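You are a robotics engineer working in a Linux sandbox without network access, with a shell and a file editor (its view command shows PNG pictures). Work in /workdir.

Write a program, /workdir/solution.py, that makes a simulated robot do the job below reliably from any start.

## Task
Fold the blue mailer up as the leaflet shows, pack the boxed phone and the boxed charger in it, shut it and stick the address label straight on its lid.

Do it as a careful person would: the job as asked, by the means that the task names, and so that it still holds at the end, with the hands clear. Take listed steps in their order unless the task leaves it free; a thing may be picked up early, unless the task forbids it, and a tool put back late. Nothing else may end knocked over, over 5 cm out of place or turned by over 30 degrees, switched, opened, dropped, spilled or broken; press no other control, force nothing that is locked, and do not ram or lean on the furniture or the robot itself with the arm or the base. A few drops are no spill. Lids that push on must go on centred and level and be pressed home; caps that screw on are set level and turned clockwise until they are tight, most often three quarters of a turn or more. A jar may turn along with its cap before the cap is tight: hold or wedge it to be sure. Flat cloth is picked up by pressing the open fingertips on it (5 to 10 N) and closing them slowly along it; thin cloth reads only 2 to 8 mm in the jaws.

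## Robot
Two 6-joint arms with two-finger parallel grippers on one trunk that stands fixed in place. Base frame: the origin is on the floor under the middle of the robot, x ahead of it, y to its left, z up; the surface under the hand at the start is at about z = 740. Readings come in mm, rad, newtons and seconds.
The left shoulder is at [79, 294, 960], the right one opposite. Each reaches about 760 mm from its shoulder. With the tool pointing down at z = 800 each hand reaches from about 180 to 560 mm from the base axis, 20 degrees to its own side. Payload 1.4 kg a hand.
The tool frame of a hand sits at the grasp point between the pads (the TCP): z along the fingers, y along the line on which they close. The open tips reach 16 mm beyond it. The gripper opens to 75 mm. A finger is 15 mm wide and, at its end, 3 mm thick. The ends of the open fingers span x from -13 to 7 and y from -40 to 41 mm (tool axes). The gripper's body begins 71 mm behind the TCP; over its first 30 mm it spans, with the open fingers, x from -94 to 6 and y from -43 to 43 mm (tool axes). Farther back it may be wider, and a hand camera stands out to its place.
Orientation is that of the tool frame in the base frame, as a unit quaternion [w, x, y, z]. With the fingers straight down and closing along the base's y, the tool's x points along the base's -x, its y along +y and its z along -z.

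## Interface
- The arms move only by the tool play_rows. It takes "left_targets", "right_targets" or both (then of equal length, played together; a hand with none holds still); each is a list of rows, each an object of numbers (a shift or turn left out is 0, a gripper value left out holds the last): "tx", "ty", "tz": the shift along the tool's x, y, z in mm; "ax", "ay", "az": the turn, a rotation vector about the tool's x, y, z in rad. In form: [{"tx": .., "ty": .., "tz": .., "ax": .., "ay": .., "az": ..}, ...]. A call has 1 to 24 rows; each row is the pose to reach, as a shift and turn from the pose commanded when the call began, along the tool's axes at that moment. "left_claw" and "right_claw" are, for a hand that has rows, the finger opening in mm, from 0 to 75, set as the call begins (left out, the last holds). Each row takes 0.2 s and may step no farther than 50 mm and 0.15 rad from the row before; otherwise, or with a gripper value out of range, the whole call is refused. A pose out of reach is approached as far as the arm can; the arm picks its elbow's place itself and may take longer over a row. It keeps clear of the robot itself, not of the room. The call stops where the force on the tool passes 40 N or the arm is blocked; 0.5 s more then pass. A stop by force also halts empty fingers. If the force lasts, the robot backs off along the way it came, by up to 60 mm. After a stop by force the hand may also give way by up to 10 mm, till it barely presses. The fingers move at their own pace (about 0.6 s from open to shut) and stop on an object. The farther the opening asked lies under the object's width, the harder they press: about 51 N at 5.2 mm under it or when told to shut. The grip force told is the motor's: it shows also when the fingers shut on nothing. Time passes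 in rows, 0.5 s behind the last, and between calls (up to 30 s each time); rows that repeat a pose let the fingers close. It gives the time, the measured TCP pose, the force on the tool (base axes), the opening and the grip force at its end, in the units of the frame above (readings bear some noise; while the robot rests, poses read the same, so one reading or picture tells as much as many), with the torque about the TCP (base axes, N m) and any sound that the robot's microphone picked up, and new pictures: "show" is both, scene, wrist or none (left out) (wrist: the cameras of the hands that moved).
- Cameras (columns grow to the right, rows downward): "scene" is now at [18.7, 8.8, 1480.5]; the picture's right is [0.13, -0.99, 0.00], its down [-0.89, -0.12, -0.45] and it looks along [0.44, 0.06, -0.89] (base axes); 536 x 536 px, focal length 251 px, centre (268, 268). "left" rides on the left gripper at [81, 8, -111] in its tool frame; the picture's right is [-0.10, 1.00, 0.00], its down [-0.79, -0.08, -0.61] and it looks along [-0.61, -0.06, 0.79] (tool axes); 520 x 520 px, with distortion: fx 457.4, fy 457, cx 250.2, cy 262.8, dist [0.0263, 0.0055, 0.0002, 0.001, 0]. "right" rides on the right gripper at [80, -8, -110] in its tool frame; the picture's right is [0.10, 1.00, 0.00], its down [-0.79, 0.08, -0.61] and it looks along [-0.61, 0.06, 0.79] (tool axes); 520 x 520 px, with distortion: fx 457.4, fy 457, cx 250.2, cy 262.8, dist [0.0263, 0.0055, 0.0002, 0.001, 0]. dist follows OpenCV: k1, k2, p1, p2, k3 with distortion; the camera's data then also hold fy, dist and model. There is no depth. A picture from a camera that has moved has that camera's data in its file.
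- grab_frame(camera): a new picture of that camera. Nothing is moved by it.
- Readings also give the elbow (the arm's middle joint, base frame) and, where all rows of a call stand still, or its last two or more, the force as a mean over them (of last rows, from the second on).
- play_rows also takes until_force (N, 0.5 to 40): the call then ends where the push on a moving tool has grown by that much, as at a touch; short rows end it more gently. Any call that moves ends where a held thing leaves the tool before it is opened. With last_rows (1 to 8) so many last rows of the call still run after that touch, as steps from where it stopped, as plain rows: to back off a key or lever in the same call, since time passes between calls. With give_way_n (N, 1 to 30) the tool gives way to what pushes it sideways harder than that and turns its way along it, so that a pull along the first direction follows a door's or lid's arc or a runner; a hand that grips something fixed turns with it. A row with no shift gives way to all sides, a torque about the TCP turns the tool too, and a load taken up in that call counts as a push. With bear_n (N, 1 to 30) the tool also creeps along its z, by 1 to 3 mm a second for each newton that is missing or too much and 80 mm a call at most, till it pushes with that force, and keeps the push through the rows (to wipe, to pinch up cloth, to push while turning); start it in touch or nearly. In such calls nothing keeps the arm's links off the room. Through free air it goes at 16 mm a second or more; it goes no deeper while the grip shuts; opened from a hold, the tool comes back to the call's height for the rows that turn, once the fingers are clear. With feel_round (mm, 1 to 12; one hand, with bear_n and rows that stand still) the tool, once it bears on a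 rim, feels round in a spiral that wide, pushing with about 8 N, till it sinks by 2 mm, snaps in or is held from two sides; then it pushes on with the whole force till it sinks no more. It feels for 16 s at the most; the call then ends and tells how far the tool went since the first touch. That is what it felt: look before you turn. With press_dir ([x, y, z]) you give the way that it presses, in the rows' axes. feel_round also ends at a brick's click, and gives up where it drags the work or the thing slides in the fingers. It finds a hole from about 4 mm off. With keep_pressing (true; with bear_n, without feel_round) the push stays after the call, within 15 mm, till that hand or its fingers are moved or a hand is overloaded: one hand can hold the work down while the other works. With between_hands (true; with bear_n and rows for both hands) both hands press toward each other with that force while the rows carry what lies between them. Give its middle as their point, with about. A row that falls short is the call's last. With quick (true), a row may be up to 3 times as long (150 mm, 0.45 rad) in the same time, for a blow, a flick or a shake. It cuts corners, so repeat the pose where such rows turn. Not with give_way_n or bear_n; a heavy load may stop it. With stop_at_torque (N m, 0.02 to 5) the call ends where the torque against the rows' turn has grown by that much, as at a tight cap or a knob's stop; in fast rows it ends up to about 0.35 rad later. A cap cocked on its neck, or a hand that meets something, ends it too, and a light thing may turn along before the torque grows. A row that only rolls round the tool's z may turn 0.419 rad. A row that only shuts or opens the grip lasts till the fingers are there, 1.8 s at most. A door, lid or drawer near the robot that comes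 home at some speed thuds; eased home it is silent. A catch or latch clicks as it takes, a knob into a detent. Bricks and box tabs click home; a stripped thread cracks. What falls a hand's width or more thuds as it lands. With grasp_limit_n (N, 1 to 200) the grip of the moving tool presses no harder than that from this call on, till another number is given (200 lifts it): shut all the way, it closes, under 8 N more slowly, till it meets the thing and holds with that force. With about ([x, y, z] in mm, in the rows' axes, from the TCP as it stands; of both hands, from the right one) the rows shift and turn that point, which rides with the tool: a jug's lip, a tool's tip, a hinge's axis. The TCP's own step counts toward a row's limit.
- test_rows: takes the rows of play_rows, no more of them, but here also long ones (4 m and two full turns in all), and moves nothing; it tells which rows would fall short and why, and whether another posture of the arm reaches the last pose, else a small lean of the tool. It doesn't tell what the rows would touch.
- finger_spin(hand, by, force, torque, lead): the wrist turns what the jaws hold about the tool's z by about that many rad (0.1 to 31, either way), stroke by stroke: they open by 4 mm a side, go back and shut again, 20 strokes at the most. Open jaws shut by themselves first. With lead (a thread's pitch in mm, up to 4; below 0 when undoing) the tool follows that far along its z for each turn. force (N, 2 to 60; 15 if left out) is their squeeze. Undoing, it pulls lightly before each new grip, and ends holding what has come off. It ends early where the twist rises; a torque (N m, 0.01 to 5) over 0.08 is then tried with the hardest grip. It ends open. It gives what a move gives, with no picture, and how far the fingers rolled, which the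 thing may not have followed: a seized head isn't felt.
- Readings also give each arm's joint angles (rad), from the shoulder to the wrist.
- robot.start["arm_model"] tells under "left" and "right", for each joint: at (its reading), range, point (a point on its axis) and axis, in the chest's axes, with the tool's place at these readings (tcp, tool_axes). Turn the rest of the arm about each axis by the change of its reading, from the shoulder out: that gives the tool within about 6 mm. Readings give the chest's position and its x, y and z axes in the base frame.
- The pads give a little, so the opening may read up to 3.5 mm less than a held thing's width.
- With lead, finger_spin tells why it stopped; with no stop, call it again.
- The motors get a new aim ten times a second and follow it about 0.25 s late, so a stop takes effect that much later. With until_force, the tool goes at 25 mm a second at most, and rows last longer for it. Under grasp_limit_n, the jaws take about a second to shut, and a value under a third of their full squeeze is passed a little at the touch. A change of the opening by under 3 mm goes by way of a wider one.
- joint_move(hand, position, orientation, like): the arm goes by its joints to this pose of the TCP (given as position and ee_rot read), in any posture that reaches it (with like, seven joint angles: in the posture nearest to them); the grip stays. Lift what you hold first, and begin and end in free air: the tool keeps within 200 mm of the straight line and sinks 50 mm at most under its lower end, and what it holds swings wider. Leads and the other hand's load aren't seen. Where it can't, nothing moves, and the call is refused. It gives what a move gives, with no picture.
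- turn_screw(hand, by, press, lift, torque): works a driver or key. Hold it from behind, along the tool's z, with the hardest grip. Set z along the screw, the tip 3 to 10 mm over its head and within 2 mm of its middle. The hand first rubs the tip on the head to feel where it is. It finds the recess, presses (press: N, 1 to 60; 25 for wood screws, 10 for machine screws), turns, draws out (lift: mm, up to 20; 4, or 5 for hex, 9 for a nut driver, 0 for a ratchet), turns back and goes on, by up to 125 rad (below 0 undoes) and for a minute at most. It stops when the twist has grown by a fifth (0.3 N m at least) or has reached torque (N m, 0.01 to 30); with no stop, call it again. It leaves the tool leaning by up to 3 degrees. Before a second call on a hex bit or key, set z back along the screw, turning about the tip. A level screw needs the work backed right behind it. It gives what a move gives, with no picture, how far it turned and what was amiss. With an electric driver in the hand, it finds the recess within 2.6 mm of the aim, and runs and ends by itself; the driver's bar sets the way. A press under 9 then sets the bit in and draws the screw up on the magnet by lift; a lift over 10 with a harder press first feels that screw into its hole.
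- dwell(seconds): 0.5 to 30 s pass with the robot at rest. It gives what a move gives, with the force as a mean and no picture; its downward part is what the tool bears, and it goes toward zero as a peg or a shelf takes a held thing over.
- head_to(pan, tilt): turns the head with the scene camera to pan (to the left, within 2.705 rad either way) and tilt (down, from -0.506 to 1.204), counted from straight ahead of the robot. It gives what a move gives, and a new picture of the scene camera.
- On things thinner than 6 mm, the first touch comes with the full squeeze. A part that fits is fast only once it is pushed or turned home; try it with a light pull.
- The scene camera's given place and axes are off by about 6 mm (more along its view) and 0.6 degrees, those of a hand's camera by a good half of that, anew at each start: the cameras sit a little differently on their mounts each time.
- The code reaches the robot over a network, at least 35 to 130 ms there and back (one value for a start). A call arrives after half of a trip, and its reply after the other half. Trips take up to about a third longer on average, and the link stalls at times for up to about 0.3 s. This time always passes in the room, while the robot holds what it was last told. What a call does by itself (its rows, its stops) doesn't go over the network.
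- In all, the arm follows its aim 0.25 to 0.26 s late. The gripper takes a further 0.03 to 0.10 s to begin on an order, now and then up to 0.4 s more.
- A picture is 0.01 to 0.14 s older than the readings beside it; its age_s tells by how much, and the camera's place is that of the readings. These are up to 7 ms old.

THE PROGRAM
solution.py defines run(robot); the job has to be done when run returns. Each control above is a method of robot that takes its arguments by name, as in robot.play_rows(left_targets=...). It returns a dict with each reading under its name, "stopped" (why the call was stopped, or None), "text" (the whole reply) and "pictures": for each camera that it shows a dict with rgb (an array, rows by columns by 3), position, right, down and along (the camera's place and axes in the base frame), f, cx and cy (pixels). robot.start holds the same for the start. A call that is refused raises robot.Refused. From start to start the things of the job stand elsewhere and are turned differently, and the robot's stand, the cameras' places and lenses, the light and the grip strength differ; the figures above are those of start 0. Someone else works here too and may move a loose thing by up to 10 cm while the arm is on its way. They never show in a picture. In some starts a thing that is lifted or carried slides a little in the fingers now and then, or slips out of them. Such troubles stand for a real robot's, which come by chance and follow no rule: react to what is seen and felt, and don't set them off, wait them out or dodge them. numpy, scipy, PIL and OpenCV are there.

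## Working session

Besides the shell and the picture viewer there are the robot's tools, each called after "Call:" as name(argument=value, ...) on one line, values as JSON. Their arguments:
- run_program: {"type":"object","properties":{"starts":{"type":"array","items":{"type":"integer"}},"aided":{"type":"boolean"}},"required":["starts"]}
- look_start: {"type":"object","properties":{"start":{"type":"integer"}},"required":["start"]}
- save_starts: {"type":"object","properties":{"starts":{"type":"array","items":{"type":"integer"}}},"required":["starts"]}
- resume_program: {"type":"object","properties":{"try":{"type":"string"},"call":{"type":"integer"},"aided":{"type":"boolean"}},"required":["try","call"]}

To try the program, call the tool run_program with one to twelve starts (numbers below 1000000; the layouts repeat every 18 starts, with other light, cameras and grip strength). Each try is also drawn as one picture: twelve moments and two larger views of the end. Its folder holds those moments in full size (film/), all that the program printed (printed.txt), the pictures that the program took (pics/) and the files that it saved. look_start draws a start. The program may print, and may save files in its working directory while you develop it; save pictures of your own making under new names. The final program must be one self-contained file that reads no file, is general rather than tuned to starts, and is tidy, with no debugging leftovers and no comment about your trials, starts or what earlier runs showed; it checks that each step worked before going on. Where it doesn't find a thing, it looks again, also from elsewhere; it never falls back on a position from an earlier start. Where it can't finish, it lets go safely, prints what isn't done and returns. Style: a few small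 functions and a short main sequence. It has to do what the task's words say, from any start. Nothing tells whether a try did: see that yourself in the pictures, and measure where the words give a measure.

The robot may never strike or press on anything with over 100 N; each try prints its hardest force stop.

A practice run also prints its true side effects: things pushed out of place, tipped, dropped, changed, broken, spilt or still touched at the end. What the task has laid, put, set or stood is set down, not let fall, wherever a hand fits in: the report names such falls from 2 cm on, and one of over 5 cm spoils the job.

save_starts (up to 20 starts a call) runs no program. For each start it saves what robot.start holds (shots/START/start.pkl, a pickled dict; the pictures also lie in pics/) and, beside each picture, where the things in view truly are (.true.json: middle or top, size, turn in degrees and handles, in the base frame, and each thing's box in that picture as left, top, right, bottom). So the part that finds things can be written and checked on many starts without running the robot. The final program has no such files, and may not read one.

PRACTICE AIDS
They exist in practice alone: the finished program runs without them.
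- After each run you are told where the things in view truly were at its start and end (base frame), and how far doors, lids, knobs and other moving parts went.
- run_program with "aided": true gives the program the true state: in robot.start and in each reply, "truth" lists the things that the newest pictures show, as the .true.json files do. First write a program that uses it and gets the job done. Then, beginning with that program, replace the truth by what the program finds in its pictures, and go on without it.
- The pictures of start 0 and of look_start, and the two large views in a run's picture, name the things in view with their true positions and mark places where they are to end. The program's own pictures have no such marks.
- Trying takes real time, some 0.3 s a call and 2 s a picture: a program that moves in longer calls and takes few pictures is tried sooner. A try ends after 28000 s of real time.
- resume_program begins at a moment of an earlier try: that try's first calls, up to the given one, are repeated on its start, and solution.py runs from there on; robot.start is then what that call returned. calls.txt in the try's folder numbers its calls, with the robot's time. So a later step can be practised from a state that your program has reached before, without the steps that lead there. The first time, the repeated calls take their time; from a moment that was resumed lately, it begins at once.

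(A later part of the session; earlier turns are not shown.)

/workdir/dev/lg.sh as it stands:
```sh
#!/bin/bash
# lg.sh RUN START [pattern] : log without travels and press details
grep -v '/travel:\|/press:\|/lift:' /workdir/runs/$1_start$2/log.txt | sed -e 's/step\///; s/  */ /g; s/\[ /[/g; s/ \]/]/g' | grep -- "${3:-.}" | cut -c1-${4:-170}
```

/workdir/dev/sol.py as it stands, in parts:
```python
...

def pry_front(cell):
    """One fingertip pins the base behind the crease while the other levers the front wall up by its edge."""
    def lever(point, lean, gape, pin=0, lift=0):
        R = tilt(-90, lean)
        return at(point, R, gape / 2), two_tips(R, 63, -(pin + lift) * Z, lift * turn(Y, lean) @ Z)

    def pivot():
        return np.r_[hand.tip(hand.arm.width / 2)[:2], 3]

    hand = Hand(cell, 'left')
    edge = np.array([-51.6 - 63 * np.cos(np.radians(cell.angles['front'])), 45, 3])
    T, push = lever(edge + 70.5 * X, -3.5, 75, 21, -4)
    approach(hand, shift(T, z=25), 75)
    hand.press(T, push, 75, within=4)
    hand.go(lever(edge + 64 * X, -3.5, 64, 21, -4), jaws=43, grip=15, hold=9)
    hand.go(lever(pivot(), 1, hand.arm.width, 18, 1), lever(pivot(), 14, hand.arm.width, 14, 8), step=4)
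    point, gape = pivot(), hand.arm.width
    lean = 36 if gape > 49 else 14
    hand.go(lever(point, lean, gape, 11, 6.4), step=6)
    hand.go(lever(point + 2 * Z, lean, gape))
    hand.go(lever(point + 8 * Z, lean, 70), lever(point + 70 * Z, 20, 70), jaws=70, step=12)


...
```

```bash
cd /workdir && for s in 0 3 13 14; do echo "## $s"; dev/lg.sh 080 $s '===\|TRACK\|TROUBLE\|CAL\|!' 140; done
```

```text
## 0
 CAL (np.float64(0.49298499340811713), 21) [-2.2 0.3 0.6] (10.6s)
 55 TRACK ['s', 'l', 'r'] err [-1.6 0.3 0.6] (0.4s)
 58 TRACK ['s', 'l'] err [-2.3 0.9 -0.1] lw:3/0 (0.3s)
 61 TRACK ['s', 'r'] err [-2.5 -0.5 0.9] (0.3s)
 73 TRACK ['s', 'l', 'r'] err [-1.3 0.0 0.2] (0.5s)
 76 TRACK ['s', 'l'] err [-2.6 1.0 0.2] lw:4/0 rw:3/0 (0.4s)
 79 TRACK ['s', 'r'] err [-2.2 -1.4 0.5] (0.2s)
 91 TRACK ['s', 'l', 'r'] err [-1.7 0.1 0.6] (0.5s)
=== 0 start the front wall (call 91, clock 184, real 195, cpu 27) M[372 40 2.0] 
 94 TRACK ['s', 'l'] err [-1.8 -0.0 0.2] rw:3/0 (0.4s)
 ! 102 ['stopped in row 2 (left hand): the held thing left the tool; the commanded pose is now the measured one']
 TROUBLE Trouble('stopped in row 2 (left hand): the held thing left the tool; the commanded pose is now the measured one')
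108 TRACK ['s', 'l', 'r'] err [-1.5 0.1 -0.3] lt:3/0 li:3/-0 F:13/13 (0.8s)
111 TRACK ['s', 'l'] err [-1.8 -0.0 0.0] lt:3/0 li:3/-0 rw:3/0 (0.2s)
128 TRACK ['s', 'l', 'r'] err [-1.2 -0.2 -0.4] lt:3/0 li:3/-0 F:21/21 (0.7s)
=== 1 raise the back wall (call 128, clock 240, real 259, cpu 31) M[376 40 3.0] F=21
131 TRACK ['s', 'r'] err [-2.3 0.1 -0.0] rt:3/0 rw:3/0 (0.2s)
152 TRACK ['s', 'l'] err [-0.3 -0.9 0.3] lt:3/-0 lo:-3/0 li:3/-0 F:10/12 B:38/37 rt:3/-0 ro:-3/-0 (0.9s)
=== 2 lift the front wall (call 152, clock 291, real 322, cpu 35) M[377 37 0.7] F=12 B=37
165 TRACK ['s', 'l'] err [0.2 -1.1 0.2] lt:3/-0 lo:-4/0 li:3/-0 F:21/23 ri:3/0 rt:4/-0 ro:-4/-0 (0.7s)
=== 3 fold the front wall (call 165, clock 316, real 359, cpu 36) M[379 37 0.4] F=23 B=36
183 TRACK ['s', 'l'] err [0.1 -0.5 0.1] lt:3/0 lo:-4/0 li:3/-0 F:74/74 ri:4/0 rt:4/-0 ro:-4/-0 (0.7s)
=== 4 fold the back wall (call 183, clock 350, real 408, cpu 38) M[380 38 0.1] F=74 B=35
198 TRACK ['s', 'l'] err [0.2 -0.3 0.3] lt:4/0 lo:-5/0 li:4/-0 B:80/80 ri:4/0 rt:5/0 ro:-5/-1 (0.5s)
=== 5 fold the left back ear (call 198, clock 386, real 459, cpu 39) M[379 38 0.1] lbe=-6 F=74 B=80 rbe=-6
205 TRACK ['s', 'r'] err [-0.9 0.3 -0.1] lt:4/0 lo:-4/0 li:4/0 ri:4/0 rt:5/0 (0.3s)
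221 TRACK ['s', 'l'] err [0.0 -0.8 0.1] lt:4/0 lo:-5/0 li:4/0 lbe:87/88 B:61/62 ri:4/0 rt:5/0 ro:-5/0 (0.8s)
=== 6 fold the left front ear (call 221, clock 438, real 522, cpu 43) M[379 38 0.1] lbe=88 F=74 B=62 rbe=-6
233 TRACK ['s', 'l'] err [-0.4 -2.1 0.2] lt:4/0 lo:-3/0 li:4/0 lfe:5/1 F:74/80 ri:3/0 rt:4/0 ro:-4/0 (0.6s)
240 TRACK ['s', 'l'] err [-1.1 1.3 0.5] lfe:5/1 F:74/80 ri:4/0 rt:4/0 ro:-3/0 (0.3s)
244 TRACK ['s', 'r'] err [-2.4 -0.7 -0.1] lt:4/0 lo:-3/0 li:4/0 lfe:5/1 F:74/80 (0.4s)
256 TRACK ['s', 'l', 'r'] err [-1.5 0.3 0.0] lt:4/0 lo:-4/0 li:4/-0 lfe:5/1 F:76/79 ri:3/-0 rt:4/-0 ro:-4/0 (0.4s)
260 TRACK ['s', 'r'] err [-0.8 0.5 -0.0] lt:4/0 lo:-4/0 li:4/-0 lfe:5/1 ri:4/-0 rt:5/-0 (0.4s)
276 TRACK ['s', 'l'] err [-0.6 -1.5 0.5] lt:4/0 li:4/-0 lfe:29/5 F:75/80 rt:4/-0 ro:-4/0 (0.6s)
283 TRACK ['s', 'l'] err [-1.1 1.3 0.5] lfe:29/5 F:75/80 ri:3/-0 rt:4/-0 (0.3s)
286 TRACK ['s', 'r'] err [-2.8 -0.9 0.5] lt:4/0 li:4/-0 lfe:29/5 F:75/80 (0.3s)
298 TRACK ['s', 'l', 'r'] err [-1.9 0.3 0.6] lfe:28/5 rt:4/0 ro:-3/0 (0.4s)
302 TRACK ['s', 'r'] err [-1.0 0.4 0.1] lo:-3/0 lfe:28/5 rt:4/0 (0.3s)
318 TRACK ['s', 'l'] err [-1.4 -1.0 0.2] lfe:11/10 (0.6s)
334 TRACK ['s', 'l'] err [-1.4 0.4 0.5] B:62/66 (0.3s)
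338 TRACK ['s', 'r'] err [-2.8 -0.6 0.5] (0.2s)
350 TRACK ['s', 'l', 'r'] err [-2.2 0.9 -0.3] (0.5s)
353 TRACK ['s', 'l'] err [-1.9 1.5 -0.2] B:63/66 (0.3s)
357 TRACK ['s', 'r'] err [-3.2 -0.8 0.0] (0.4s)
369 TRACK ['s', 'l', 'r'] err [-1.6 0.6 0.1] (0.5s)
373 TRACK ['s', 'r'] err [-0.9 0.2 -0.3] rt:4/0 (0.3s)
393 TRACK ['s', 'l'] err [-1.8 -1.3 0.3] lfe:11/10 (0.7s)
=== stop fold the left front ear FAILED Trouble('fold the left front ear') M[378 10 -15.0] lfe=10 lbe=87 F=80 B=66 rbe=-6
## 3
 CAL (np.float64(0.4909766504865082), 21) [1.2 1.0 -0.2] (10.7s)
 56 TRACK ['s', 'l', 'r'] err [1.5 1.2 -0.1] (0.5s)
 67 TRACK ['s', 'l'] err [2.4 1.8 -0.2] (0.4s)
 71 TRACK ['s', 'r'] err [1.1 0.4 0.0] (0.4s)
 83 TRACK ['s', 'l', 'r'] err [1.9 1.2 -0.1] (0.4s)
=== 0 start the front wall (call 83, clock 158, real 164, cpu 23) M[367 23 -1.8] 
 86 TRACK ['s', 'l'] err [1.5 1.3 -0.1] (0.3s)
107 TRACK ['s', 'l', 'r'] err [1.8 1.1 -0.6] F:6/6 lt:3/-0 (0.6s)
110 TRACK ['s', 'l'] err [1.6 1.0 -0.1] lt:3/-0 (0.3s)
 ! 118 ['stopped in row 2 (left hand): the held thing left the tool; the commanded pose is now the measured one']
 TROUBLE Trouble('stopped in row 2 (left hand): the held thing left the tool; the commanded pose is now the measured one')
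124 TRACK ['s', 'l', 'r'] err [2.0 1.1 -0.2] F:18/18 rt:3/0 lt:3/-0 li:3/-0 (0.7s)
=== 1 raise the back wall (call 124, clock 218, real 227, cpu 27) M[363 24 -1.2] F=18
127 TRACK ['s', 'r'] err [1.3 1.6 -0.2] ri:3/0 rt:3/0 (0.2s)
148 TRACK ['s', 'l'] err [2.4 0.1 -0.3] ri:3/0 F:10/12 rt:4/-0 lo:-3/0 ro:-4/-0 lt:3/-0 li:3/-0 B:37/37 (0.9s)
=== 2 lift the front wall (call 148, clock 268, real 286, cpu 30) M[364 21 -3.0] F=12 B=37
161 TRACK ['s', 'l'] err [2.8 0.4 -0.1] ri:4/0 F:21/22 rt:4/-0 lo:-3/0 ro:-4/-0 lt:4/-0 li:3/-0 (0.7s)
=== 3 fold the front wall (call 161, clock 291, real 315, cpu 32) M[365 21 -3.4] F=22 B=36
179 TRACK ['s', 'l'] err [2.5 0.4 -0.3] ri:4/0 F:80/79 rt:5/-0 lo:-3/0 ro:-4/-0 lt:4/-0 li:4/-0 (0.4s)
=== 4 fold the back wall (call 179, clock 323, real 356, cpu 33) M[367 20 -3.9] F=79 B=36
193 TRACK ['s', 'l'] err [2.3 0.3 -0.1] ri:4/0 rt:5/0 lo:-4/0 ro:-5/-1 lt:4/-0 li:4/-0 B:79/79 (0.6s)
=== 5 fold the left back ear (call 193, clock 354, real 403, cpu 35) M[366 20 -3.9] F=78 rbe=-5 B=79 lbe=-5
200 TRACK ['s', 'r'] err [1.9 1.4 -0.1] ri:4/0 rt:4/0 lt:4/0 li:4/0 (0.3s)
226 TRACK ['s', 'l'] err [1.9 -0.8 -0.1] ri:4/0 rt:5/0 lo:-3/0 ro:-5/0 lt:4/0 li:4/0 B:59/60 lbe:85/84 (0.9s)
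=== 6 fold the left front ear (call 226, clock 418, real 480, cpu 39) M[366 20 -3.9] F=78 rbe=-5 B=60 lbe=84
238 TRACK ['s', 'l'] err [1.9 -1.1 0.1] ri:4/0 lfe:0/5 rt:4/0 ro:-4/0 lt:4/0 li:4/0 (0.6s)
245 TRACK ['s', 'l'] err [2.3 2.1 -0.3] ri:4/0 lfe:0/5 rt:4/0 ro:-3/0 B:58/61 (0.4s)
249 TRACK ['s', 'r'] err [1.3 0.1 0.3] lfe:0/5 lt:4/0 li:4/-0 (0.3s)
261 TRACK ['s', 'l', 'r'] err [2.1 1.2 0.2] ri:3/0 lfe:0/5 rt:4/-0 lo:-3/0 ro:-4/0 lt:3/0 li:3/-0 (0.5s)
265 TRACK ['s', 'r'] err [1.9 1.4 -0.5] ri:3/0 lfe:0/5 rt:4/-0 lo:-3/0 lt:4/0 li:3/-0 (0.4s)
285 TRACK ['s', 'l'] err [2.0 -1.4 -0.0] lfe:18/6 rt:4/-0 ro:-4/0 (0.5s)
292 TRACK ['s', 'l'] err [2.2 1.9 -0.2] lfe:18/6 rt:4/-0 ro:-3/0 (0.4s)
296 TRACK ['s', 'r'] err [1.5 0.1 -0.3] lfe:18/6 li:3/-0 (0.3s)
308 TRACK ['s', 'l', 'r'] err [1.1 1.1 0.2] lfe:17/6 rt:4/-0 ro:-4/0 (0.4s)
312 TRACK ['s', 'r'] err [1.6 1.6 -0.2] lfe:17/6 rt:4/-0 (0.3s)
 ! 316 ["right hand out of reach, approached as far as the arm can: row 6 (row 6: the arm would meet the robot's body; short by 6.0 mm and 0
 TROUBLE Trouble('an arm could not reach')
323 TRACK ['s', 'l', 'r'] err [1.7 1.3 0.2] lfe:5/6 rt:4/-0 ro:-4/0 (0.7s)
327 TRACK ['s', 'r'] err [2.0 1.2 -0.3] rt:4/-0 (0.4s)
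343 TRACK ['s', 'l'] err [1.5 -1.4 -0.3] F:74/79 lfe:33/6 rt:3/-0 ro:-3/0 (0.6s)
=== stop fold the left front ear FAILED Trouble('fold the left front ear') M[372 -1 -14.1] F=79 lfe=6 rbe=-5 B=65 lbe=84
## 13
 CAL (np.float64(0.45084941758138886), 21) [-2.6 0.0 -0.2] (10.5s)
 55 TRACK ['s', 'l', 'r'] err [-2.2 -0.4 -0.2] (0.5s)
 66 TRACK ['s', 'l'] err [-2.2 0.7 -0.2] (0.4s)
 70 TRACK ['s', 'r'] err [-2.3 -0.3 -0.1] (0.3s)
 82 TRACK ['s', 'l', 'r'] err [-1.9 0.0 -0.2] (0.5s)
=== 0 start the front wall (call 82, clock 164, real 169, cpu 23) M[377 63 -1.3] 
 85 TRACK ['s', 'l'] err [-1.4 -0.2 -0.1] (0.4s)
 98 TRACK ['s', 'l', 'r'] err [-1.8 0.3 -0.0] F:0/0 (0.8s)
101 TRACK ['s', 'l'] err [-1.7 -0.1 -0.3] (0.4s)
 ! 109 ['stopped in row 2 (left hand): the held thing left the tool; the commanded pose is now the measured one']
 TROUBLE Trouble('stopped in row 2 (left hand): the held thing left the tool; the commanded pose is now the measured one')
115 TRACK ['s', 'l', 'r'] err [-1.7 0.3 -0.2] lo:-3/0 F:13/14 lt:3/0 (0.6s)
=== 1 raise the back wall (call 115, clock 216, real 226, cpu 27) M[371 62 -0.6] F=14
118 TRACK ['s', 'r'] err [-1.8 1.6 -0.3] (0.2s)
139 TRACK ['s', 'l'] err [-0.9 -1.0 -0.1] lo:-3/0 F:9/11 lt:3/0 B:38/38 ro:-3/-0 rt:3/-0 (0.9s)
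=== 2 lift the front wall (call 139, clock 266, real 286, cpu 30) M[373 57 -3.4] F=11 B=38
 ! 158 ['stopped in row 2 (left hand): the held thing left the tool; the commanded pose is now the measured one']
 TROUBLE Trouble('stopped in row 2 (left hand): the held thing left the tool; the commanded pose is now the measured one')
166 TRACK ['s', 'l', 'r'] err [-2.3 0.8 -0.6] lo:-3/0 F:21/22 lt:3/0 li:3/-0 ro:-4/0 ri:3/0 rt:3/-0 Tk:4/1 (0.9s)
=== 3 fold the front wall (call 166, clock 312, real 340, cpu 32) M[372 58 -3.0] F=22 B=36
169 TRACK ['s', 'r'] err [-1.4 0.3 -0.3] lo:-3/0 lt:3/0 Tk:4/1 (0.4s)
201 TRACK ['s', 'l'] err [-0.8 -0.6 -0.1] lo:-3/0 F:85/80 lt:4/0 li:3/-0 ro:-4/-0 ri:4/0 rt:4/-0 Tk:4/1 (0.7s)
=== 4 fold the back wall (call 201, clock 370, real 416, cpu 35) M[382 58 -5.6] F=80 B=36
207 TRACK ['s', 'l'] err [-2.0 1.1 0.0] F:85/80 ro:-4/0 ri:4/0 rt:4/-0 Tk:4/1 (0.4s)
210 TRACK ['s', 'r'] err [-2.2 0.1 0.1] lo:-3/0 lt:4/0 li:3/-0 Tk:4/1 (0.4s)
222 TRACK ['s', 'l', 'r'] err [-1.9 0.2 -0.5] lo:-3/0 F:85/80 lt:4/-0 li:3/-0 ro:-4/0 ri:4/0 rt:4/-0 Tk:4/1 (0.4s)
225 TRACK ['s', 'r'] err [-1.4 -0.2 -0.6] lo:-3/0 lt:4/-0 li:3/-0 Tk:4/1 (0.3s)
253 TRACK ['s', 'l'] err [-1.4 0.1 -0.3] lo:-4/0 F:84/79 lt:4/-0 li:4/-0 B:79/78 ro:-4/-1 ri:4/0 rt:4/0 (0.6s)
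=== 5 fold the left back ear (call 253, clock 464, real 543, cpu 41) M[368 57 -1.5] F=79 lbe=-4 B=78 rbe=-4
260 TRACK ['s', 'r'] err [-1.0 0.8 -0.3] lo:-4/0 F:85/79 lt:4/-0 li:4/-0 ro:-3/-0 ri:4/0 rt:4/0 (0.4s)
286 TRACK ['s', 'l'] err [-1.3 -1.9 -0.2] lo:-4/0 F:83/79 lt:4/-0 li:4/-0 lbe:79/79 B:58/59 ro:-5/0 ri:4/-0 rt:4/0 (0.8s)
=== 6 fold the left front ear (call 286, clock 529, real 618, cpu 44) M[370 59 -1.9] F=79 lbe=79 B=59 rbe=-4
298 TRACK ['s', 'l'] err [-1.4 -1.7 -0.3] lfe:-2/82 F:83/74 lt:4/0 li:4/0 ro:-5/0 ri:4/-0 rt:4/0 (0.5s)
305 TRACK ['s', 'l'] err [0.1 1.6 0.2] lfe:-2/82 F:83/74 ro:-6/0 ri:4/-0 rt:4/0 (0.2s)
308 TRACK ['s', 'r'] err [-1.8 0.1 -0.5] lfe:-2/82 lo:-4/0 F:83/74 lt:4/0 li:4/0 (0.4s)
320 TRACK ['s', 'l', 'r'] err [-1.9 0.0 0.1] lfe:-2/82 lo:-4/0 F:83/74 lt:4/-0 li:4/-0 ro:-5/0 ri:5/-0 rt:5/0 (0.5s)
324 TRACK ['s', 'r'] err [-0.9 0.5 -0.5] lfe:-3/82 lo:-5/0 F:82/74 lt:4/-0 li:4/-0 rfe:2/-1 ro:-5/0 ri:4/-0 rt:4/0 (0.3s)
350 TRACK ['s', 'l'] err [-1.9 -1.2 -0.1] lfe:-1/86 lt:4/-0 li:4/-0 ro:-5/0 ri:5/-0 rt:5/-0 (0.6s)
362 TRACK ['s', 'l'] err [-2.0 -1.7 -0.2] lfe:-4/88 lt:4/-0 li:4/-0 ro:-5/0 ri:4/-0 rt:5/-0 (0.6s)
374 TRACK ['s', 'l'] err [-1.8 -1.6 -0.0] lfe:10/91 lt:4/-0 li:3/-0 ro:-5/0 ri:4/-0 rt:5/-0 (0.6s)
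=== stop fold the left front ear FAILED Trouble('fold the left front ear') M[362 40 -3.1] lfe=91 F=80 lbe=79 B=62 rbe=-4
## 14
 CAL (np.float64(0.47405803275031344), 21) [-0.5 -0.4 -0.1] (10.3s)
 55 TRACK ['s', 'l', 'r'] err [0.1 -0.9 -0.1] (0.4s)
 75 TRACK ['s', 'l'] err [-0.1 1.7 -0.3] (0.3s)
 79 TRACK ['s', 'r'] err [-1.0 -1.3 -0.3] (0.3s)
 91 TRACK ['s', 'l', 'r'] err [-0.2 -0.2 -0.5] (0.5s)
 94 TRACK ['s', 'l'] err [-0.7 1.6 -0.5] (0.4s)
 98 TRACK ['s', 'r'] err [-1.4 -1.1 -0.3] (0.3s)
110 TRACK ['s', 'l', 'r'] err [0.1 -0.8 -0.0] (0.3s)
114 TRACK ['s', 'l'] err [-0.7 1.5 -0.5] ri:3/-0 (0.3s)
118 TRACK ['s', 'r'] err [-1.1 -1.8 0.2] (0.4s)
130 TRACK ['s', 'l', 'r'] err [0.3 0.2 -0.3] ri:3/-0 rt:3/-0 lt:3/0 (0.5s)
=== 0 start the front wall (call 130, clock 269, real 271, cpu 31) M[355 20 -4.0] 
134 TRACK ['s', 'l'] err [-0.6 1.7 -0.7] ri:3/-0 rt:3/-0 (0.2s)
138 TRACK ['s', 'r'] err [-1.1 -1.0 -0.1] lt:3/0 li:3/0 (0.4s)
150 TRACK ['s', 'l', 'r'] err [0.6 -0.4 0.2] ri:4/-0 rt:4/0 ro:-3/0 lt:3/0 (0.4s)
153 TRACK ['s', 'l'] err [1.1 -1.2 -0.4] ri:4/-0 rt:4/0 ro:-3/0 lt:3/0 (0.3s)
167 TRACK ['s', 'l', 'r'] err [0.4 -0.4 -0.6] ri:4/-0 rt:4/0 ro:-3/0 F:5/6 lo:-3/0 lt:3/0 (0.8s)
171 TRACK ['s', 'l'] err [-0.5 1.3 -0.5] ri:4/-0 rt:4/0 (0.3s)
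174 TRACK ['s', 'r'] err [-1.3 -1.5 -0.3] lt:3/0 li:3/-0 (0.3s)
186 TRACK ['s', 'l', 'r'] err [-0.0 -0.3 0.1] ri:4/-0 rt:4/0 ro:-3/0 lt:3/0 li:3/0 (0.4s)
189 TRACK ['s', 'l'] err [0.8 -1.3 -0.6] ri:4/-0 rt:4/0 ro:-3/0 lt:3/0 li:3/0 (0.3s)
 ! 197 ['stopped in row 2 (left hand): the held thing left the tool; the commanded pose is now the measured one']
 TROUBLE Trouble('stopped in row 2 (left hand): the held thing left the tool; the commanded pose is now the measured one')
204 TRACK ['s', 'l', 'r'] err [-0.1 0.0 -0.6] ri:4/-0 rt:4/0 ro:-3/0 F:18/18 lo:-3/0 lt:3/-0 li:3/0 (0.5s)
=== 1 raise the back wall (call 204, clock 398, real 405, cpu 40) M[358 21 -3.0] F=18
207 TRACK ['s', 'r'] err [-0.4 0.1 -0.2] ri:4/-0 rt:4/0 (0.4s)
238 TRACK ['s', 'l'] err [-0.1 -0.8 -0.1] ri:4/0 rt:4/-0 ro:-4/-0 F:14/14 lo:-3/0 lt:3/-0 B:38/38 (0.9s)
=== 2 lift the front wall (call 238, clock 464, real 488, cpu 45) M[360 14 -5.6] F=14 B=38
244 TRACK ['s', 'l'] err [-0.3 1.7 -0.1] ri:4/0 rt:4/-0 ro:-4/0 (0.4s)
248 TRACK ['s', 'r'] err [-1.4 -1.1 -0.5] lt:3/-0 li:3/0 (0.4s)
260 TRACK ['s', 'l', 'r'] err [0.1 -0.5 0.0] ri:4/0 rt:5/-0 ro:-4/0 lo:-3/0 lt:3/0 (0.5s)
263 TRACK ['s', 'l'] err [0.8 -1.2 -0.4] ri:4/0 rt:4/-0 ro:-4/0 lo:-3/0 lt:3/0 (0.3s)
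281 TRACK ['s', 'l', 'r'] err [0.7 -0.4 -0.2] ri:5/0 rt:5/-0 ro:-4/0 F:25/26 lo:-3/0 lt:4/0 li:3/0 (0.8s)
=== 3 fold the front wall (call 281, clock 538, real 569, cpu 51) M[359 15 -3.0] F=26 B=35
284 TRACK ['s', 'r'] err [-1.2 -1.2 0.2] (0.2s)
316 TRACK ['s', 'l'] err [-0.7 -0.8 -0.2] ri:5/0 rt:5/-0 ro:-5/-0 F:75/78 lo:-3/0 lt:4/0 li:3/0 (0.5s)
=== 4 fold the back wall (call 316, clock 596, real 637, cpu 53) M[362 15 -3.3] F=78 B=35
330 TRACK ['s', 'l'] err [-0.2 -0.7 -0.2] ri:5/0 rt:5/0 ro:-5/-1 F:75/78 lo:-4/0 lt:4/0 li:3/0 B:80/80 (0.5s)
=== 5 fold the left back ear (call 330, clock 628, real 678, cpu 54) M[361 15 -3.2] F=78 rbe=-6 B=80 lbe=-6
337 TRACK ['s', 'r'] err [0.7 -0.2 -0.4] ri:4/0 rt:4/0 lo:-3/0 lt:4/0 li:4/0 (0.4s)
 ! 341 ["right hand out of reach, approached as far as the arm can: row 6 (row 6: the arm would meet the robot's body; short by 18.0 mm and 
 TROUBLE Trouble('an arm could not reach')
347 TRACK ['s', 'l', 'r'] err [-0.2 -0.8 -0.4] ri:5/0 rt:5/0 ro:-4/0 lo:-3/0 lt:4/0 li:3/0 B:80/80 lbe:-6/-6 (1.0s)
351 TRACK ['s', 'r'] err [0.7 -0.4 -0.4] ri:4/0 rt:4/0 lo:-3/0 lt:4/0 li:4/0 (0.2s)
 ! 355 ["right hand out of reach, approached as far as the arm can: row 6 (row 6: the arm would meet the robot's body; short by 22.0 mm and 
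 TROUBLE Trouble('an arm could not reach')
361 TRACK ['s', 'l', 'r'] err [0.3 0.1 -0.4] ri:5/0 rt:5/0 ro:-4/0 lo:-3/0 lt:4/0 li:3/0 B:80/80 lbe:-6/-6 (1.1s)
365 TRACK ['s', 'r'] err [0.8 -0.2 -0.5] ri:4/0 rt:4/0 lo:-3/0 lt:4/0 li:4/0 (0.4s)
 ! 369 ["right hand out of reach, approached as far as the arm can: row 6 (row 6: the arm would meet the robot's body; short by 22.0 mm and 
 TROUBLE Trouble('an arm could not reach')
375 TRACK ['s', 'l', 'r'] err [-0.0 -0.2 -0.4] ri:5/0 rt:5/0 ro:-4/0 lo:-3/0 lt:3/0 li:3/0 B:80/80 lbe:-6/-6 (0.8s)
379 TRACK ['s', 'r'] err [0.8 -0.3 -0.5] ri:4/0 rt:4/0 lo:-3/0 lt:4/0 li:3/0 (0.2s)
 ! 383 ["right hand out of reach, approached as far as the arm can: row 6 (row 6: the arm would meet the robot's body; short by 22.0 mm and 
 TROUBLE Trouble('an arm could not reach')
389 TRACK ['s', 'l', 'r'] err [0.6 0.4 -0.4] ri:4/0 rt:5/0 ro:-4/0 lo:-3/0 lt:3/0 li:3/0 B:80/80 lbe:-6/-6 (1.2s)
=== stop fold the left back ear FAILED Trouble('fold the left back ear') M[359 13 -3.0] F=78 rbe=-6 B=80 lbe=-6
```

```bash
cd /workdir && dev/lg.sh 080 0 . 170 | sed -n '/=== 5/,$p' | head -50;  dev/lg.sh 080 14 . 170 | sed -n '/=== 5/,$p' | head -24
```

```text
=== 5 fold the left back ear (call 198, clock 386, real 459, cpu 39) M[379 38 0.1] lbe=-6 F=74 B=80 rbe=-6
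205 TRACK ['s', 'r'] err [-0.9 0.3 -0.1] lt:4/0 lo:-4/0 li:4/0 ri:4/0 rt:5/0 (0.3s)
213 fold_back_ear:1055 l [77.6 114.2 12.] e[-1.8 0.7 -3.] w0 g37 r8 | M[379 38 0.0] lbe=-6 F=74 B=80 rbe=-6
214 fold_back_ear:1056 l [20.3 96.1 18.3] e[-1.2 -0.9 -1.7] w0 g37 r6 | M[379 38 0.0] lbe=89 F=74 B=80 rbe=-6
215 fold_back_ear:1057 l [45.4 62.9 18.] e[-0.6 0.6 -4.] w0 g37 r5 | M[379 38 0.0] lbe=171 F=74 B=62 rbe=-6
216 fold_back_ear:1058 l [1.2 85.4 60.] e[0.2 3.1 -2.] w0 g37 r7 | M[379 38 0.0] lbe=88 F=74 B=62 rbe=-6
221 TRACK ['s', 'l'] err [0.0 -0.8 0.1] lt:4/0 lo:-5/0 li:4/0 lbe:87/88 B:61/62 ri:4/0 rt:5/0 ro:-5/0 (0.8s)
=== 6 fold the left front ear (call 221, clock 438, real 522, cpu 43) M[379 38 0.1] lbe=88 F=74 B=62 rbe=-6
224 fold_front_ear:1068 l [-112.9 124.3 23.] e[0.1 0.3 0.] w62 g0 r5 | M[379 38 0.0] lbe=88 F=74 B=62 rbe=-6
225 fold_front_ear:1069 l [-71.4 112.3 17.4] e[-19.4 15.3 -5.6] w62 g0 r11 | M[386 34 -5.0] lfe=14 lbe=87 F=100 B=62 rbe=-6
226 fold_front_ear:1070 l [-72.8 100.4 15.8] e[-18.8 36.4 -7.2] w61 g0 r23 | M[388 30 -6.8] lfe=2 lbe=87 F=100 B=62 rbe=-6
227 fold_front_ear/squeeze:1077 l [-55. 70.5 15.9] e[-5. 6.5 -7.1] w0 g39 r6 | M[388 29 -6.9] lfe=2 lbe=87 F=87 B=62 rbe=-6
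228 fold_front_ear/squeeze:1078 l [-64.4 71.4 18.3] e[-28.4 7.4 -4.7] w43 g0 r13 | M[389 28 -7.5] lfe=5 lbe=87 F=99 B=62 rbe=-6
229 fold_front_ear:1072 l [-37.4 63.3 81.9] e[-1.4 -0.7 -1.1] w44 g0 r4 | M[390 27 -8.3] lbe=87 F=81 B=62 rbe=-6
233 TRACK ['s', 'l'] err [-0.4 -2.1 0.2] lt:4/0 lo:-3/0 li:4/0 lfe:5/1 F:74/80 ri:3/0 rt:4/0 ro:-4/0 (0.6s)
240 TRACK ['s', 'l'] err [-1.1 1.3 0.5] lfe:5/1 F:74/80 ri:4/0 rt:4/0 ro:-3/0 (0.3s)
244 TRACK ['s', 'r'] err [-2.4 -0.7 -0.1] lt:4/0 lo:-3/0 li:4/0 lfe:5/1 F:74/80 (0.4s)
246 slide_mailer/together:907 l [-1.7 241.4 4.5] e[-1.7 1.4 -1.5] w0 g40 r6 | M[390 27 -8.0] lbe=87 F=80 B=62 rbe=-6
246 slide_mailer/together:907 r [-1.3 -240.8 4.9] e[-1.3 -0.8 -1.1] w0 g26 r3 | M[390 27 -8.0] lbe=87 F=80 B=62 rbe=-6
247 slide_mailer/together:907 l [2.7 224.8 1.5] e[2.7 -1.2 1.5] w0 g40 r6 | M[390 22 -8.0] lbe=87 F=80 B=62 rbe=-6
247 slide_mailer/together:907 r [-2.5 -231.3 2.1] e[-2.5 -5.3 2.1] w0 g25 r6 | M[390 22 -8.0] lbe=87 F=80 B=62 rbe=-6
248 slide_mailer/together:907 l [-27.2 222.9 2.4] e[24.7 2.1 2.4] w0 g39 r7 | M[376 24 -4.0] lbe=87 F=80 B=62 rbe=-6
248 slide_mailer/together:907 r [-0.5 -231.7 1.8] e[-13.9 -5.2 1.8] w0 g25 r9 | M[376 24 -4.0] lbe=87 F=80 B=62 rbe=-6
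249 slide_mailer/together:907 l [0.9 244.9 23.] e[0.9 0.9 -2.] w0 g39 r6 | M[371 24 -3.0] lbe=87 F=80 B=62 rbe=-6
249 slide_mailer/together:907 r [0.7 -243.7 25.8] e[0.7 0.3 0.8] w0 g26 r3 | M[371 24 -3.0] lbe=87 F=80 B=62 rbe=-6
256 TRACK ['s', 'l', 'r'] err [-1.5 0.3 0.0] lt:4/0 lo:-4/0 li:4/-0 lfe:5/1 F:76/79 ri:3/-0 rt:4/-0 ro:-4/0 (0.4s)
260 TRACK ['s', 'r'] err [-0.8 0.5 -0.0] lt:4/0 lo:-4/0 li:4/-0 lfe:5/1 ri:4/-0 rt:5/-0 (0.4s)
267 fold_front_ear:1068 l [-113.5 124.1 22.3] e[-0.5 0.1 -0.7] w62 g0 r3 | M[371 24 -3.1] lbe=87 F=79 B=63 rbe=-6
268 fold_front_ear:1069 l [-66.5 111.1 18.3] e[-14.5 14.1 -4.7] w61 g0 r12 | M[379 18 -8.9] lfe=17 lbe=87 F=98 B=64 rbe=-6
269 fold_front_ear:1070 l [-69.5 98.9 16.5] e[-15.5 34.9 -6.5] w61 g0 r24 | M[381 15 -10.5] lfe=6 lbe=87 F=98 B=64 rbe=-6
270 fold_front_ear/squeeze:1077 l [-51.6 68.7 18.] e[-1.6 4.7 -5.] w0 g19 r4 | M[381 13 -10.6] lfe=5 lbe=87 F=86 B=64 rbe=-6
271 fold_front_ear/squeeze:1078 l [-61.9 69.9 19.1] e[-25.9 5.9 -3.9] w43 g0 r11 | M[382 13 -10.9] lfe=5 lbe=87 F=98 B=64 rbe=-6
272 fold_front_ear:1072 l [-36.7 61.7 83.5] e[-0.7 -2.3 0.5] w44 g0 r4 | M[382 12 -12.1] lfe=5 lbe=87 F=81 B=64 rbe=-6
276 TRACK ['s', 'l'] err [-0.6 -1.5 0.5] lt:4/0 li:4/-0 lfe:29/5 F:75/80 rt:4/-0 ro:-4/0 (0.6s)
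283 TRACK ['s', 'l'] err [-1.1 1.3 0.5] lfe:29/5 F:75/80 ri:3/-0 rt:4/-0 (0.3s)
286 TRACK ['s', 'r'] err [-2.8 -0.9 0.5] lt:4/0 li:4/-0 lfe:29/5 F:75/80 (0.3s)
288 slide_mailer/together:907 l [-1. 242.8 6.1] e[-1. 2.8 0.1] w0 g40 r3 | M[382 12 -12.0] lfe=5 lbe=87 F=80 B=64 rbe=-6
288 slide_mailer/together:907 r [-0.8 -239.7 5.6] e[-0.8 0.3 -0.4] w0 g39 r1 | M[382 12 -12.0] lfe=5 lbe=87 F=80 B=64 rbe=-6
289 slide_mailer/together:907 l [4.2 230.4 1.7] e[4.2 4.4 1.7] w0 g39 r7 | M[383 13 -12.0] lfe=5 lbe=87 F=80 B=64 rbe=-6
289 slide_mailer/together:907 r [0.4 -225.7 2.6] e[0.4 0.3 2.6] w0 g39 r4 | M[383 13 -12.0] lfe=5 lbe=87 F=80 B=64 rbe=-6
290 slide_mailer/together:907 l [-34.3 233.8 2.4] e[25.8 0.7 2.4] w0 g39 r6 | M[369 20 -7.0] lfe=5 lbe=87 F=80 B=64 rbe=-6
290 slide_mailer/together:907 r [9. -220.2 1.5] e[-22.1 -10.6 1.5] w0 g39 r12 | M[369 20 -7.0] lfe=5 lbe=87 F=80 B=64 rbe=-6
291 slide_mailer/together:907 l [1.2 245.8 22.9] e[1.2 1.8 -2.1] w0 g39 r5 | M[369 20 -7.0] lfe=5 lbe=87 F=80 B=64 rbe=-6
291 slide_mailer/together:907 r [-1.3 -243.8 26.3] e[-1.3 0.2 1.3] w0 g38 r3 | M[369 20 -7.0] lfe=5 lbe=87 F=80 B=64 rbe=-6
298 TRACK ['s', 'l', 'r'] err [-1.9 0.3 0.6] lfe:28/5 rt:4/0 ro:-3/0 (0.4s)
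302 TRACK ['s', 'r'] err [-1.0 0.4 0.1] lo:-3/0 lfe:28/5 rt:4/0 (0.3s)
309 fold_front_ear:1068 l [-112.6 122.5 22.4] e[0.4 -1.5 -0.6] w62 g0 r4 | M[369 20 -6.7] lfe=5 lbe=87 F=79 B=65 rbe=-6
310 fold_front_ear:1069 l [-66.7 114.6 19.1] e[-14.7 17.6 -3.9] w61 g0 r11 | M[376 14 -11.7] lfe=24 lbe=87 F=96 B=65 rbe=-6
311 fold_front_ear:1070 l [-69.2 98.1 16.1] e[-15.2 34.1 -6.9] w61 g0 r16 | M[379 8 -14.6] lfe=14 lbe=87 F=96 B=66 rbe=-6
312 fold_front_ear/squeeze:1077 l [-50.6 70.4 18.] e[-0.6 6.4 -5.] w0 g19 r1 | M[378 7 -14.2] lfe=10 lbe=87 F=86 B=66 rbe=-6
=== 5 fold the left back ear (call 330, clock 628, real 678, cpu 54) M[361 15 -3.2] F=78 rbe=-6 B=80 lbe=-6
337 TRACK ['s', 'r'] err [0.7 -0.2 -0.4] ri:4/0 rt:4/0 lo:-3/0 lt:4/0 li:4/0 (0.4s)
 ! 341 ["right hand out of reach, approached as far as the arm can: row 6 (row 6: the arm would meet the robot's body; short by 18.0 mm and 0.052 rad)"]
 TROUBLE Trouble('an arm could not reach')
347 TRACK ['s', 'l', 'r'] err [-0.2 -0.8 -0.4] ri:5/0 rt:5/0 ro:-4/0 lo:-3/0 lt:4/0 li:3/0 B:80/80 lbe:-6/-6 (1.0s)
351 TRACK ['s', 'r'] err [0.7 -0.4 -0.4] ri:4/0 rt:4/0 lo:-3/0 lt:4/0 li:4/0 (0.2s)
 ! 355 ["right hand out of reach, approached as far as the arm can: row 6 (row 6: the arm would meet the robot's body; short by 22.0 mm and 0.07 rad)"]
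 TROUBLE Trouble('an arm could not reach')
361 TRACK ['s', 'l', 'r'] err [0.3 0.1 -0.4] ri:5/0 rt:5/0 ro:-4/0 lo:-3/0 lt:4/0 li:3/0 B:80/80 lbe:-6/-6 (1.1s)
365 TRACK ['s', 'r'] err [0.8 -0.2 -0.5] ri:4/0 rt:4/0 lo:-3/0 lt:4/0 li:4/0 (0.4s)
 ! 369 ["right hand out of reach, approached as far as the arm can: row 6 (row 6: the arm would meet the robot's body; short by 22.0 mm and 0.07 rad)"]
 TROUBLE Trouble('an arm could not reach')
375 TRACK ['s', 'l', 'r'] err [-0.0 -0.2 -0.4] ri:5/0 rt:5/0 ro:-4/0 lo:-3/0 lt:3/0 li:3/0 B:80/80 lbe:-6/-6 (0.8s)
379 TRACK ['s', 'r'] err [0.8 -0.3 -0.5] ri:4/0 rt:4/0 lo:-3/0 lt:4/0 li:3/0 (0.2s)
 ! 383 ["right hand out of reach, approached as far as the arm can: row 6 (row 6: the arm would meet the robot's body; short by 22.0 mm and 0.07 rad)"]
 TROUBLE Trouble('an arm could not reach')
389 TRACK ['s', 'l', 'r'] err [0.6 0.4 -0.4] ri:4/0 rt:5/0 ro:-4/0 lo:-3/0 lt:3/0 li:3/0 B:80/80 lbe:-6/-6 (1.2s)
Traceback (most recent call last):
 File "solution.py", line 1651, in run
 step(cell, what, action, aims)
 ~~~~^^^^^^^^^^^^^^^^^^^^^^^^^^
 File "solution.py", line 1509, in step
 raise Trouble(what)
<run_path>.Trouble: fold the left back ear
```

```bash
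cd /workdir; for s in 0 3 13 14; do echo "## $s"; grep 'pry_front\|=== [0-3]' runs/080_start$s/log.txt | grep -v '/travel:' | sed -e 's/step\///; s/  */ /g; s/\[ /[/g; s/ \]/]/g; s/pry_front/p/' | cut -c1-110 | head -24; done; grep '===' runs/077_start0/log.txt
```

```text
## 0
=== 0 start the front wall (call 91, clock 184, real 195, cpu 27) M[372 40 2.0] 
 97 p/press:489 l [-80.8 43.5 7.4] e[0.7 -1.5 0.7] w75 g0 r5 | M[372 40 2.4] 
 98 p/press:490 l [-83.2 41.5 1.] e[-1.7 -3.5 0.3] w74 g0 r19 | M[372 40 2.4] 
 99 p:952 l [-88.2 42. 0.4] e[-5.6 -3. -0.6] w60 g14 r17 | M[369 40 2.6] 
100 p:953 l [-86.2 41.4 9.3] e[1.2 -0.7 -0.9] w60 g13 r16 | M[369 40 2.6] F=16
101 p:956 l [-78. 41.7 19.1] e[3.3 0.4 -1.4] w60 g12 r15 | M[369 40 2.6] F=38
102 p:957 l [-78.6 38.3 22.9] e[0. 0. 0.] w48 g0 r6 | M[371 40 2.8] F=13
114 p/press:489 l [-80.4 45. 6.2] e[-0.4 0. -0.5] w75 g0 r4 | M[371 40 2.8] F=13
115 p/press:490 l [-80. 40.6 0.9] e[-0. -4.4 0.2] w74 g0 r20 | M[371 40 2.8] F=13
116 p/press:494 l [-79.4 44.8 9.9] e[0.6 -0.2 -2.8] w75 g0 r3 | M[371 40 2.8] F=13
118 p/press:489 l [-80.2 49.2 5.3] e[-0.2 4.2 -1.4] w75 g0 r4 | M[371 40 2.8] F=13
119 p/press:490 l [-81. 44.6 -0.] e[-1. -0.4 -0.7] w74 g0 r21 | M[371 40 2.8] F=13
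120 p:952 l [-84.6 44.6 0.1] e[-3.6 -0.4 -1.] w64 g11 r21 | M[368 40 2.8] F=13
121 p:953 l [-83.9 44.1 9.5] e[-0.2 -0.7 -1.2] w59 g10 r17 | M[369 40 2.8] F=31
122 p:956 l [-76.1 44.3 19.2] e[3.1 0.2 -1.1] w58 g9 r16 | M[369 40 2.8] F=53
123 p:957 l [-76.6 42.9 24.7] e[2.6 -1.2 2.4] w45 g0 r1 | M[376 39 2.8] F=24
124 p:958 l [-88. 44.5 83.8] e[0.3 0.4 -1.2] w70 g0 r6 | M[376 40 2.6] F=21
=== 1 raise the back wall (call 128, clock 240, real 259, cpu 31) M[376 40 3.0] F=21
=== 2 lift the front wall (call 152, clock 291, real 322, cpu 35) M[377 37 0.7] F=12 B=37
156 p/press:489 l [-81.7 45.4 5.6] e[-1.1 0.4 -1.1] w75 g0 r4 | M[377 37 0.7] F=12 B=37
157 p/press:490 l [-83.2 42.6 0.2] e[-2.6 -2.4 -0.5] w74 g0 r21 | M[377 37 0.7] F=12 B=37
158 p:952 l [-86.2 41.9 -0.] e[-4.6 -3.1 -1.1] w60 g9 r21 | M[376 37 1.0] F=12 B=37
159 p:953 l [-83.8 41.9 8.8] e[1.5 -0.1 -1.4] w58 g11 r16 | M[377 37 1.0] F=29 B=37
160 p:956 l [-76.2 42.3 18.5] e[2.8 0.6 -1.7] w58 g12 r19 | M[377 37 1.0] F=52 B=37
## 3
=== 0 start the front wall (call 83, clock 158, real 164, cpu 23) M[367 23 -1.8] 
 89 p/press:489 l [-82.6 46.2 4.2] e[-1.1 1.2 -2.5] w75 g0 r3 | M[367 23 -1.8] 
 90 p/press:490 l [-85.8 46. 1.6] e[-4.3 1. 0.9] w75 g0 r21 | M[367 23 -1.8] 
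 91 p/press:494 l [-80.2 43.3 14.4] e[1.4 -1.7 1.7] w75 g0 r2 | M[367 23 -1.8] 
 93 p/press:489 l [-84.8 49.5 4.4] e[-3.3 4.5 -2.3] w75 g0 r3 | M[367 23 -1.8] 
 94 p/press:490 l [-85.7 47.9 1.5] e[-4.2 2.9 0.8] w74 g0 r18 | M[367 23 -1.8] 
 95 p/press:494 l [-80.9 44.7 12.2] e[0.6 -0.3 -0.5] w75 g0 r2 | M[367 23 -1.8] 
 97 p/press:489 l [-83.5 46.9 4.7] e[-2. 1.9 -2.] w75 g0 r4 | M[367 23 -1.8] 
 98 p/press:490 l [-84.6 46.3 1.4] e[-3.1 1.3 0.7] w75 g0 r20 | M[367 23 -1.8] 
 99 p:952 l [-86.3 46.2 1.1] e[-3.7 1.2 0.1] w68 g10 r19 | M[364 24 -1.6] 
100 p:953 l [-83.1 46.1 11.1] e[2.1 -0.3 -0.1] w66 g10 r16 | M[364 24 -1.6] F=18
101 p:956 l [-68.7 45.8 16.2] e[9. -0.5 -6.4] w43 g0 r10 | M[364 23 -1.6] F=6
102 p:957 l [-76.1 47.6 24.4] e[1.6 1.4 -0.1] w43 g0 r5 | M[364 24 -1.3] F=6
103 p:958 l [-86.3 46.1 84.7] e[-2.5 -0.1 -0.3] w71 g0 r6 | M[364 24 -1.6] F=6
113 p/press:489 l [-80.9 43.7 7.2] e[0.3 -1.3 0.5] w75 g0 r3 | M[364 24 -1.6] F=6
114 p/press:490 l [-83.1 43.1 2.1] e[-2. -1.9 1.4] w75 g0 r16 | M[364 24 -1.6] F=6
115 p:952 l [-86.6 43.7 1.2] e[-4.5 -1.3 0.2] w64 g11 r18 | M[362 24 -1.2] F=6
116 p:953 l [-84.6 43. 11.] e[1.1 -0.4 0.3] w61 g14 r17 | M[362 24 -1.2] F=24
117 p:956 l [-77.5 42.8 20.8] e[2.2 0.3 -0.2] w59 g12 r17 | M[362 24 -1.2] F=45
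118 p:957 l [-81.3 44.3 25.8] e[0. 0. 0.] w46 g0 r3 | M[363 24 -1.2] F=18
=== 1 raise the back wall (call 124, clock 218, real 227, cpu 27) M[363 24 -1.2] F=18
=== 2 lift the front wall (call 148, clock 268, real 286, cpu 30) M[364 21 -3.0] F=12 B=37
152 p/press:489 l [-77.5 42.9 7.] e[3. -2.1 0.3] w75 g0 r4 | M[364 21 -3.2] F=12 B=37
153 p/press:490 l [-81.4 43.7 1.6] e[-0.9 -1.3 0.9] w74 g0 r20 | M[364 21 -3.2] F=12 B=37
## 13
=== 0 start the front wall (call 82, clock 164, real 169, cpu 23) M[377 63 -1.3] 
 88 p/press:489 l [-83.4 47.4 4.1] e[-1.9 2.4 -2.6] w75 g0 r3 | M[377 63 -1.3] 
 89 p/press:490 l [-85.1 44.4 -0.4] e[-3.6 -0.6 -1.1] w74 g0 r18 | M[377 63 -1.3] 
 90 p:952 l [-87.4 44.7 -0.4] e[-4.9 -0.3 -1.5] w63 g12 r18 | M[373 63 -0.8] 
 91 p:953 l [-84.5 45.2 9.5] e[2.1 0.4 -1.1] w62 g10 r16 | M[373 63 -0.8] F=17
 92 p:956 l [-73.8 45.2 13.4] e[5.6 -0.1 -7.9] w42 g0 r16 | M[372 62 -0.6] 
 93 p:957 l [-76.9 44.6 23.8] e[2.5 -0.7 0.5] w43 g0 r9 | M[372 62 -0.7] 
 94 p:958 l [-88.8 44.1 84.7] e[-1.7 -1.2 -0.3] w70 g0 r8 | M[372 62 -0.7] 
104 p/press:489 l [-82.8 46.1 4.7] e[-1.2 1.1 -2.] w75 g0 r4 | M[372 62 -0.7] 
105 p/press:490 l [-85. 45.1 -0.1] e[-3.5 0.1 -0.8] w74 g0 r17 | M[372 62 -0.7] 
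106 p:952 l [-88.4 45.5 -0.7] e[-5.9 0.5 -1.7] w60 g12 r18 | M[369 62 -0.4] 
107 p:953 l [-85.2 46.1 9.1] e[2.4 0.8 -1.1] w60 g12 r16 | M[369 62 -0.4] F=17
108 p:956 l [-77.5 46.7 19.] e[2.8 0.9 -1.5] w60 g12 r16 | M[369 62 -0.6] F=39
109 p:957 l [-79.3 46.9 24.5] e[0. 0. 0.] w48 g0 r6 | M[371 62 -0.5] F=14
=== 1 raise the back wall (call 115, clock 216, real 226, cpu 27) M[371 62 -0.6] F=14
=== 2 lift the front wall (call 139, clock 266, real 286, cpu 30) M[373 57 -3.4] F=11 B=38
143 p/press:489 l [-80.6 45.1 5.1] e[0.2 0.1 -1.6] w75 g0 r5 | M[373 57 -3.4] F=11 B=38
144 p/press:490 l [-85.5 45.8 -0.9] e[-4.7 0.8 -1.6] w74 g0 r18 | M[373 57 -3.4] F=11 B=38
145 p/press:494 l [-81.2 45.7 13.4] e[-0.5 0.7 0.7] w75 g0 r5 | M[373 57 -3.4] F=11 B=38
147 p/press:489 l [-82.7 47.3 5.5] e[-1.9 2.3 -1.3] w75 g0 r4 | M[373 57 -3.4] F=11 B=38
148 p/press:490 l [-85.3 45.3 -0.2] e[-4.5 0.3 -0.9] w74 g0 r18 | M[373 57 -3.4] F=11 B=38
149 p/press:494 l [-79.6 44.1 14.] e[1.1 -0.9 1.3] w75 g0 r3 | M[373 57 -3.4] F=11 B=38
151 p/press:489 l [-82.5 47. 5.8] e[-1.7 2. -0.9] w75 g0 r8 | M[373 57 -3.4] F=11 B=38
152 p/press:490 l [-85.4 46.1 -0.2] e[-4.6 1.1 -0.9] w75 g0 r17 | M[373 57 -3.4] F=11 B=38
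## 14
=== 0 start the front wall (call 130, clock 269, real 271, cpu 31) M[355 20 -4.0] 
156 p/press:489 l [-83. 46. 4.4] e[-1.5 1. -2.3] w75 g0 r6 | M[356 18 -3.5] 
157 p/press:490 l [-85.3 46. 1.5] e[-3.8 1. 0.8] w75 g0 r19 | M[356 18 -3.5] 
158 p:952 l [-87.3 46.4 1.5] e[-4.8 1.4 0.5] w64 g11 r19 | M[352 18 -3.1] 
159 p:953 l [-85.2 46.1 10.9] e[1.2 -0.1 0.1] w63 g10 r16 | M[352 18 -3.1] F=17
160 p:956 l [-71.2 45.5 15.] e[8.9 -0.4 -6.6] w42 g0 r16 | M[353 18 -3.1] F=6
161 p:957 l [-78.3 48.6 21.7] e[1.8 2.6 -1.9] w43 g0 r3 | M[353 18 -3.2] F=6
162 p:958 l [-89.3 45.4 84.5] e[-2. -0.5 -0.5] w70 g0 r6 | M[354 18 -3.4] F=6
192 p/press:489 l [-81.6 44.3 6.] e[-0.3 -0.7 -0.7] w75 g0 r4 | M[357 22 -3.4] F=6
193 p/press:490 l [-82.2 41.9 2.3] e[-0.9 -3.1 1.6] w74 g0 r20 | M[357 22 -3.4] F=6
194 p:952 l [-87.3 41.6 1.4] e[-5. -3.4 0.4] w60 g12 r21 | M[353 22 -3.2] F=6
195 p:953 l [-85.4 41.4 10.5] e[0.9 -0.1 0.1] w60 g10 r17 | M[353 22 -3.2] F=22
196 p:956 l [-77.6 40.8 20.1] e[3. -0.3 -0.4] w59 g14 r20 | M[353 22 -3.2] F=44
197 p:957 l [-79.2 41.7 26.6] e[0. 0. 0.] w45 g0 r1 | M[358 21 -3.4] F=18
=== 1 raise the back wall (call 204, clock 398, real 405, cpu 40) M[358 21 -3.0] F=18
=== 2 lift the front wall (call 238, clock 464, real 488, cpu 45) M[360 14 -5.6] F=14 B=38
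266 p/press:489 l [-81.3 45.1 4.9] e[-1.5 0.1 -1.8] w75 g0 r3 | M[359 16 -3.7] F=14 B=37
267 p/press:490 l [-79.5 39.7 2.5] e[0.3 -5.3 1.7] w74 g0 r20 | M[359 16 -3.7] F=14 B=37
268 p/press:494 l [-79.8 44.8 13.1] e[-0. -0.2 0.4] w75 g0 r3 | M[359 16 -3.7] F=14 B=37
270 p/press:489 l [-81.1 46.7 5.9] e[-1.3 1.7 -0.8] w75 g0 r5 | M[359 16 -3.7] F=14 B=37
271 p/press:490 l [-83.6 44.2 1.4] e[-3.8 -0.8 0.7] w74 g0 r18 | M[359 16 -3.7] F=14 B=37
272 p:952 l [-84.5 44.4 1.6] e[-3.7 -0.6 0.5] w66 g10 r19 | M[355 16 -3.1] F=14 B=36
273 p:953 l [-82.9 44. 11.] e[0.6 -0.7 0.] w59 g12 r15 | M[357 16 -3.4] F=32 B=36
274 p:956 l [-75.5 43.7 20.] e[2.6 -0.2 -0.4] w57 g10 r18 | M[357 16 -3.4] F=53 B=36
=== 0 start the front wall (call 100, clock 185, real 158, cpu 24) M[370 38 4.0] 
=== 1 raise the back wall (call 164, clock 278, real 246, cpu 30) M[368 38 4.0] F=14
=== 2 lift the front wall (call 188, clock 330, real 304, cpu 35) M[371 34 1.7] F=9 B=38
=== 3 fold the front wall (call 211, clock 369, real 345, cpu 37) M[371 35 1.6] F=20 B=36
=== 4 fold the back wall (call 254, clock 440, real 437, cpu 40) M[374 35 1.0] lfe=-3 F=83 rfe=-3 B=36
=== 5 fold the left back ear (call 269, clock 476, real 484, cpu 42) M[373 35 1.1] lfe=-3 lbe=-6 F=83 rfe=-3 B=80 rbe=-6
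=== stop fold the left back ear M[373 35 1.1] lfe=-3 lbe=-6 F=83 rfe=-3 B=80 rbe=-6
```

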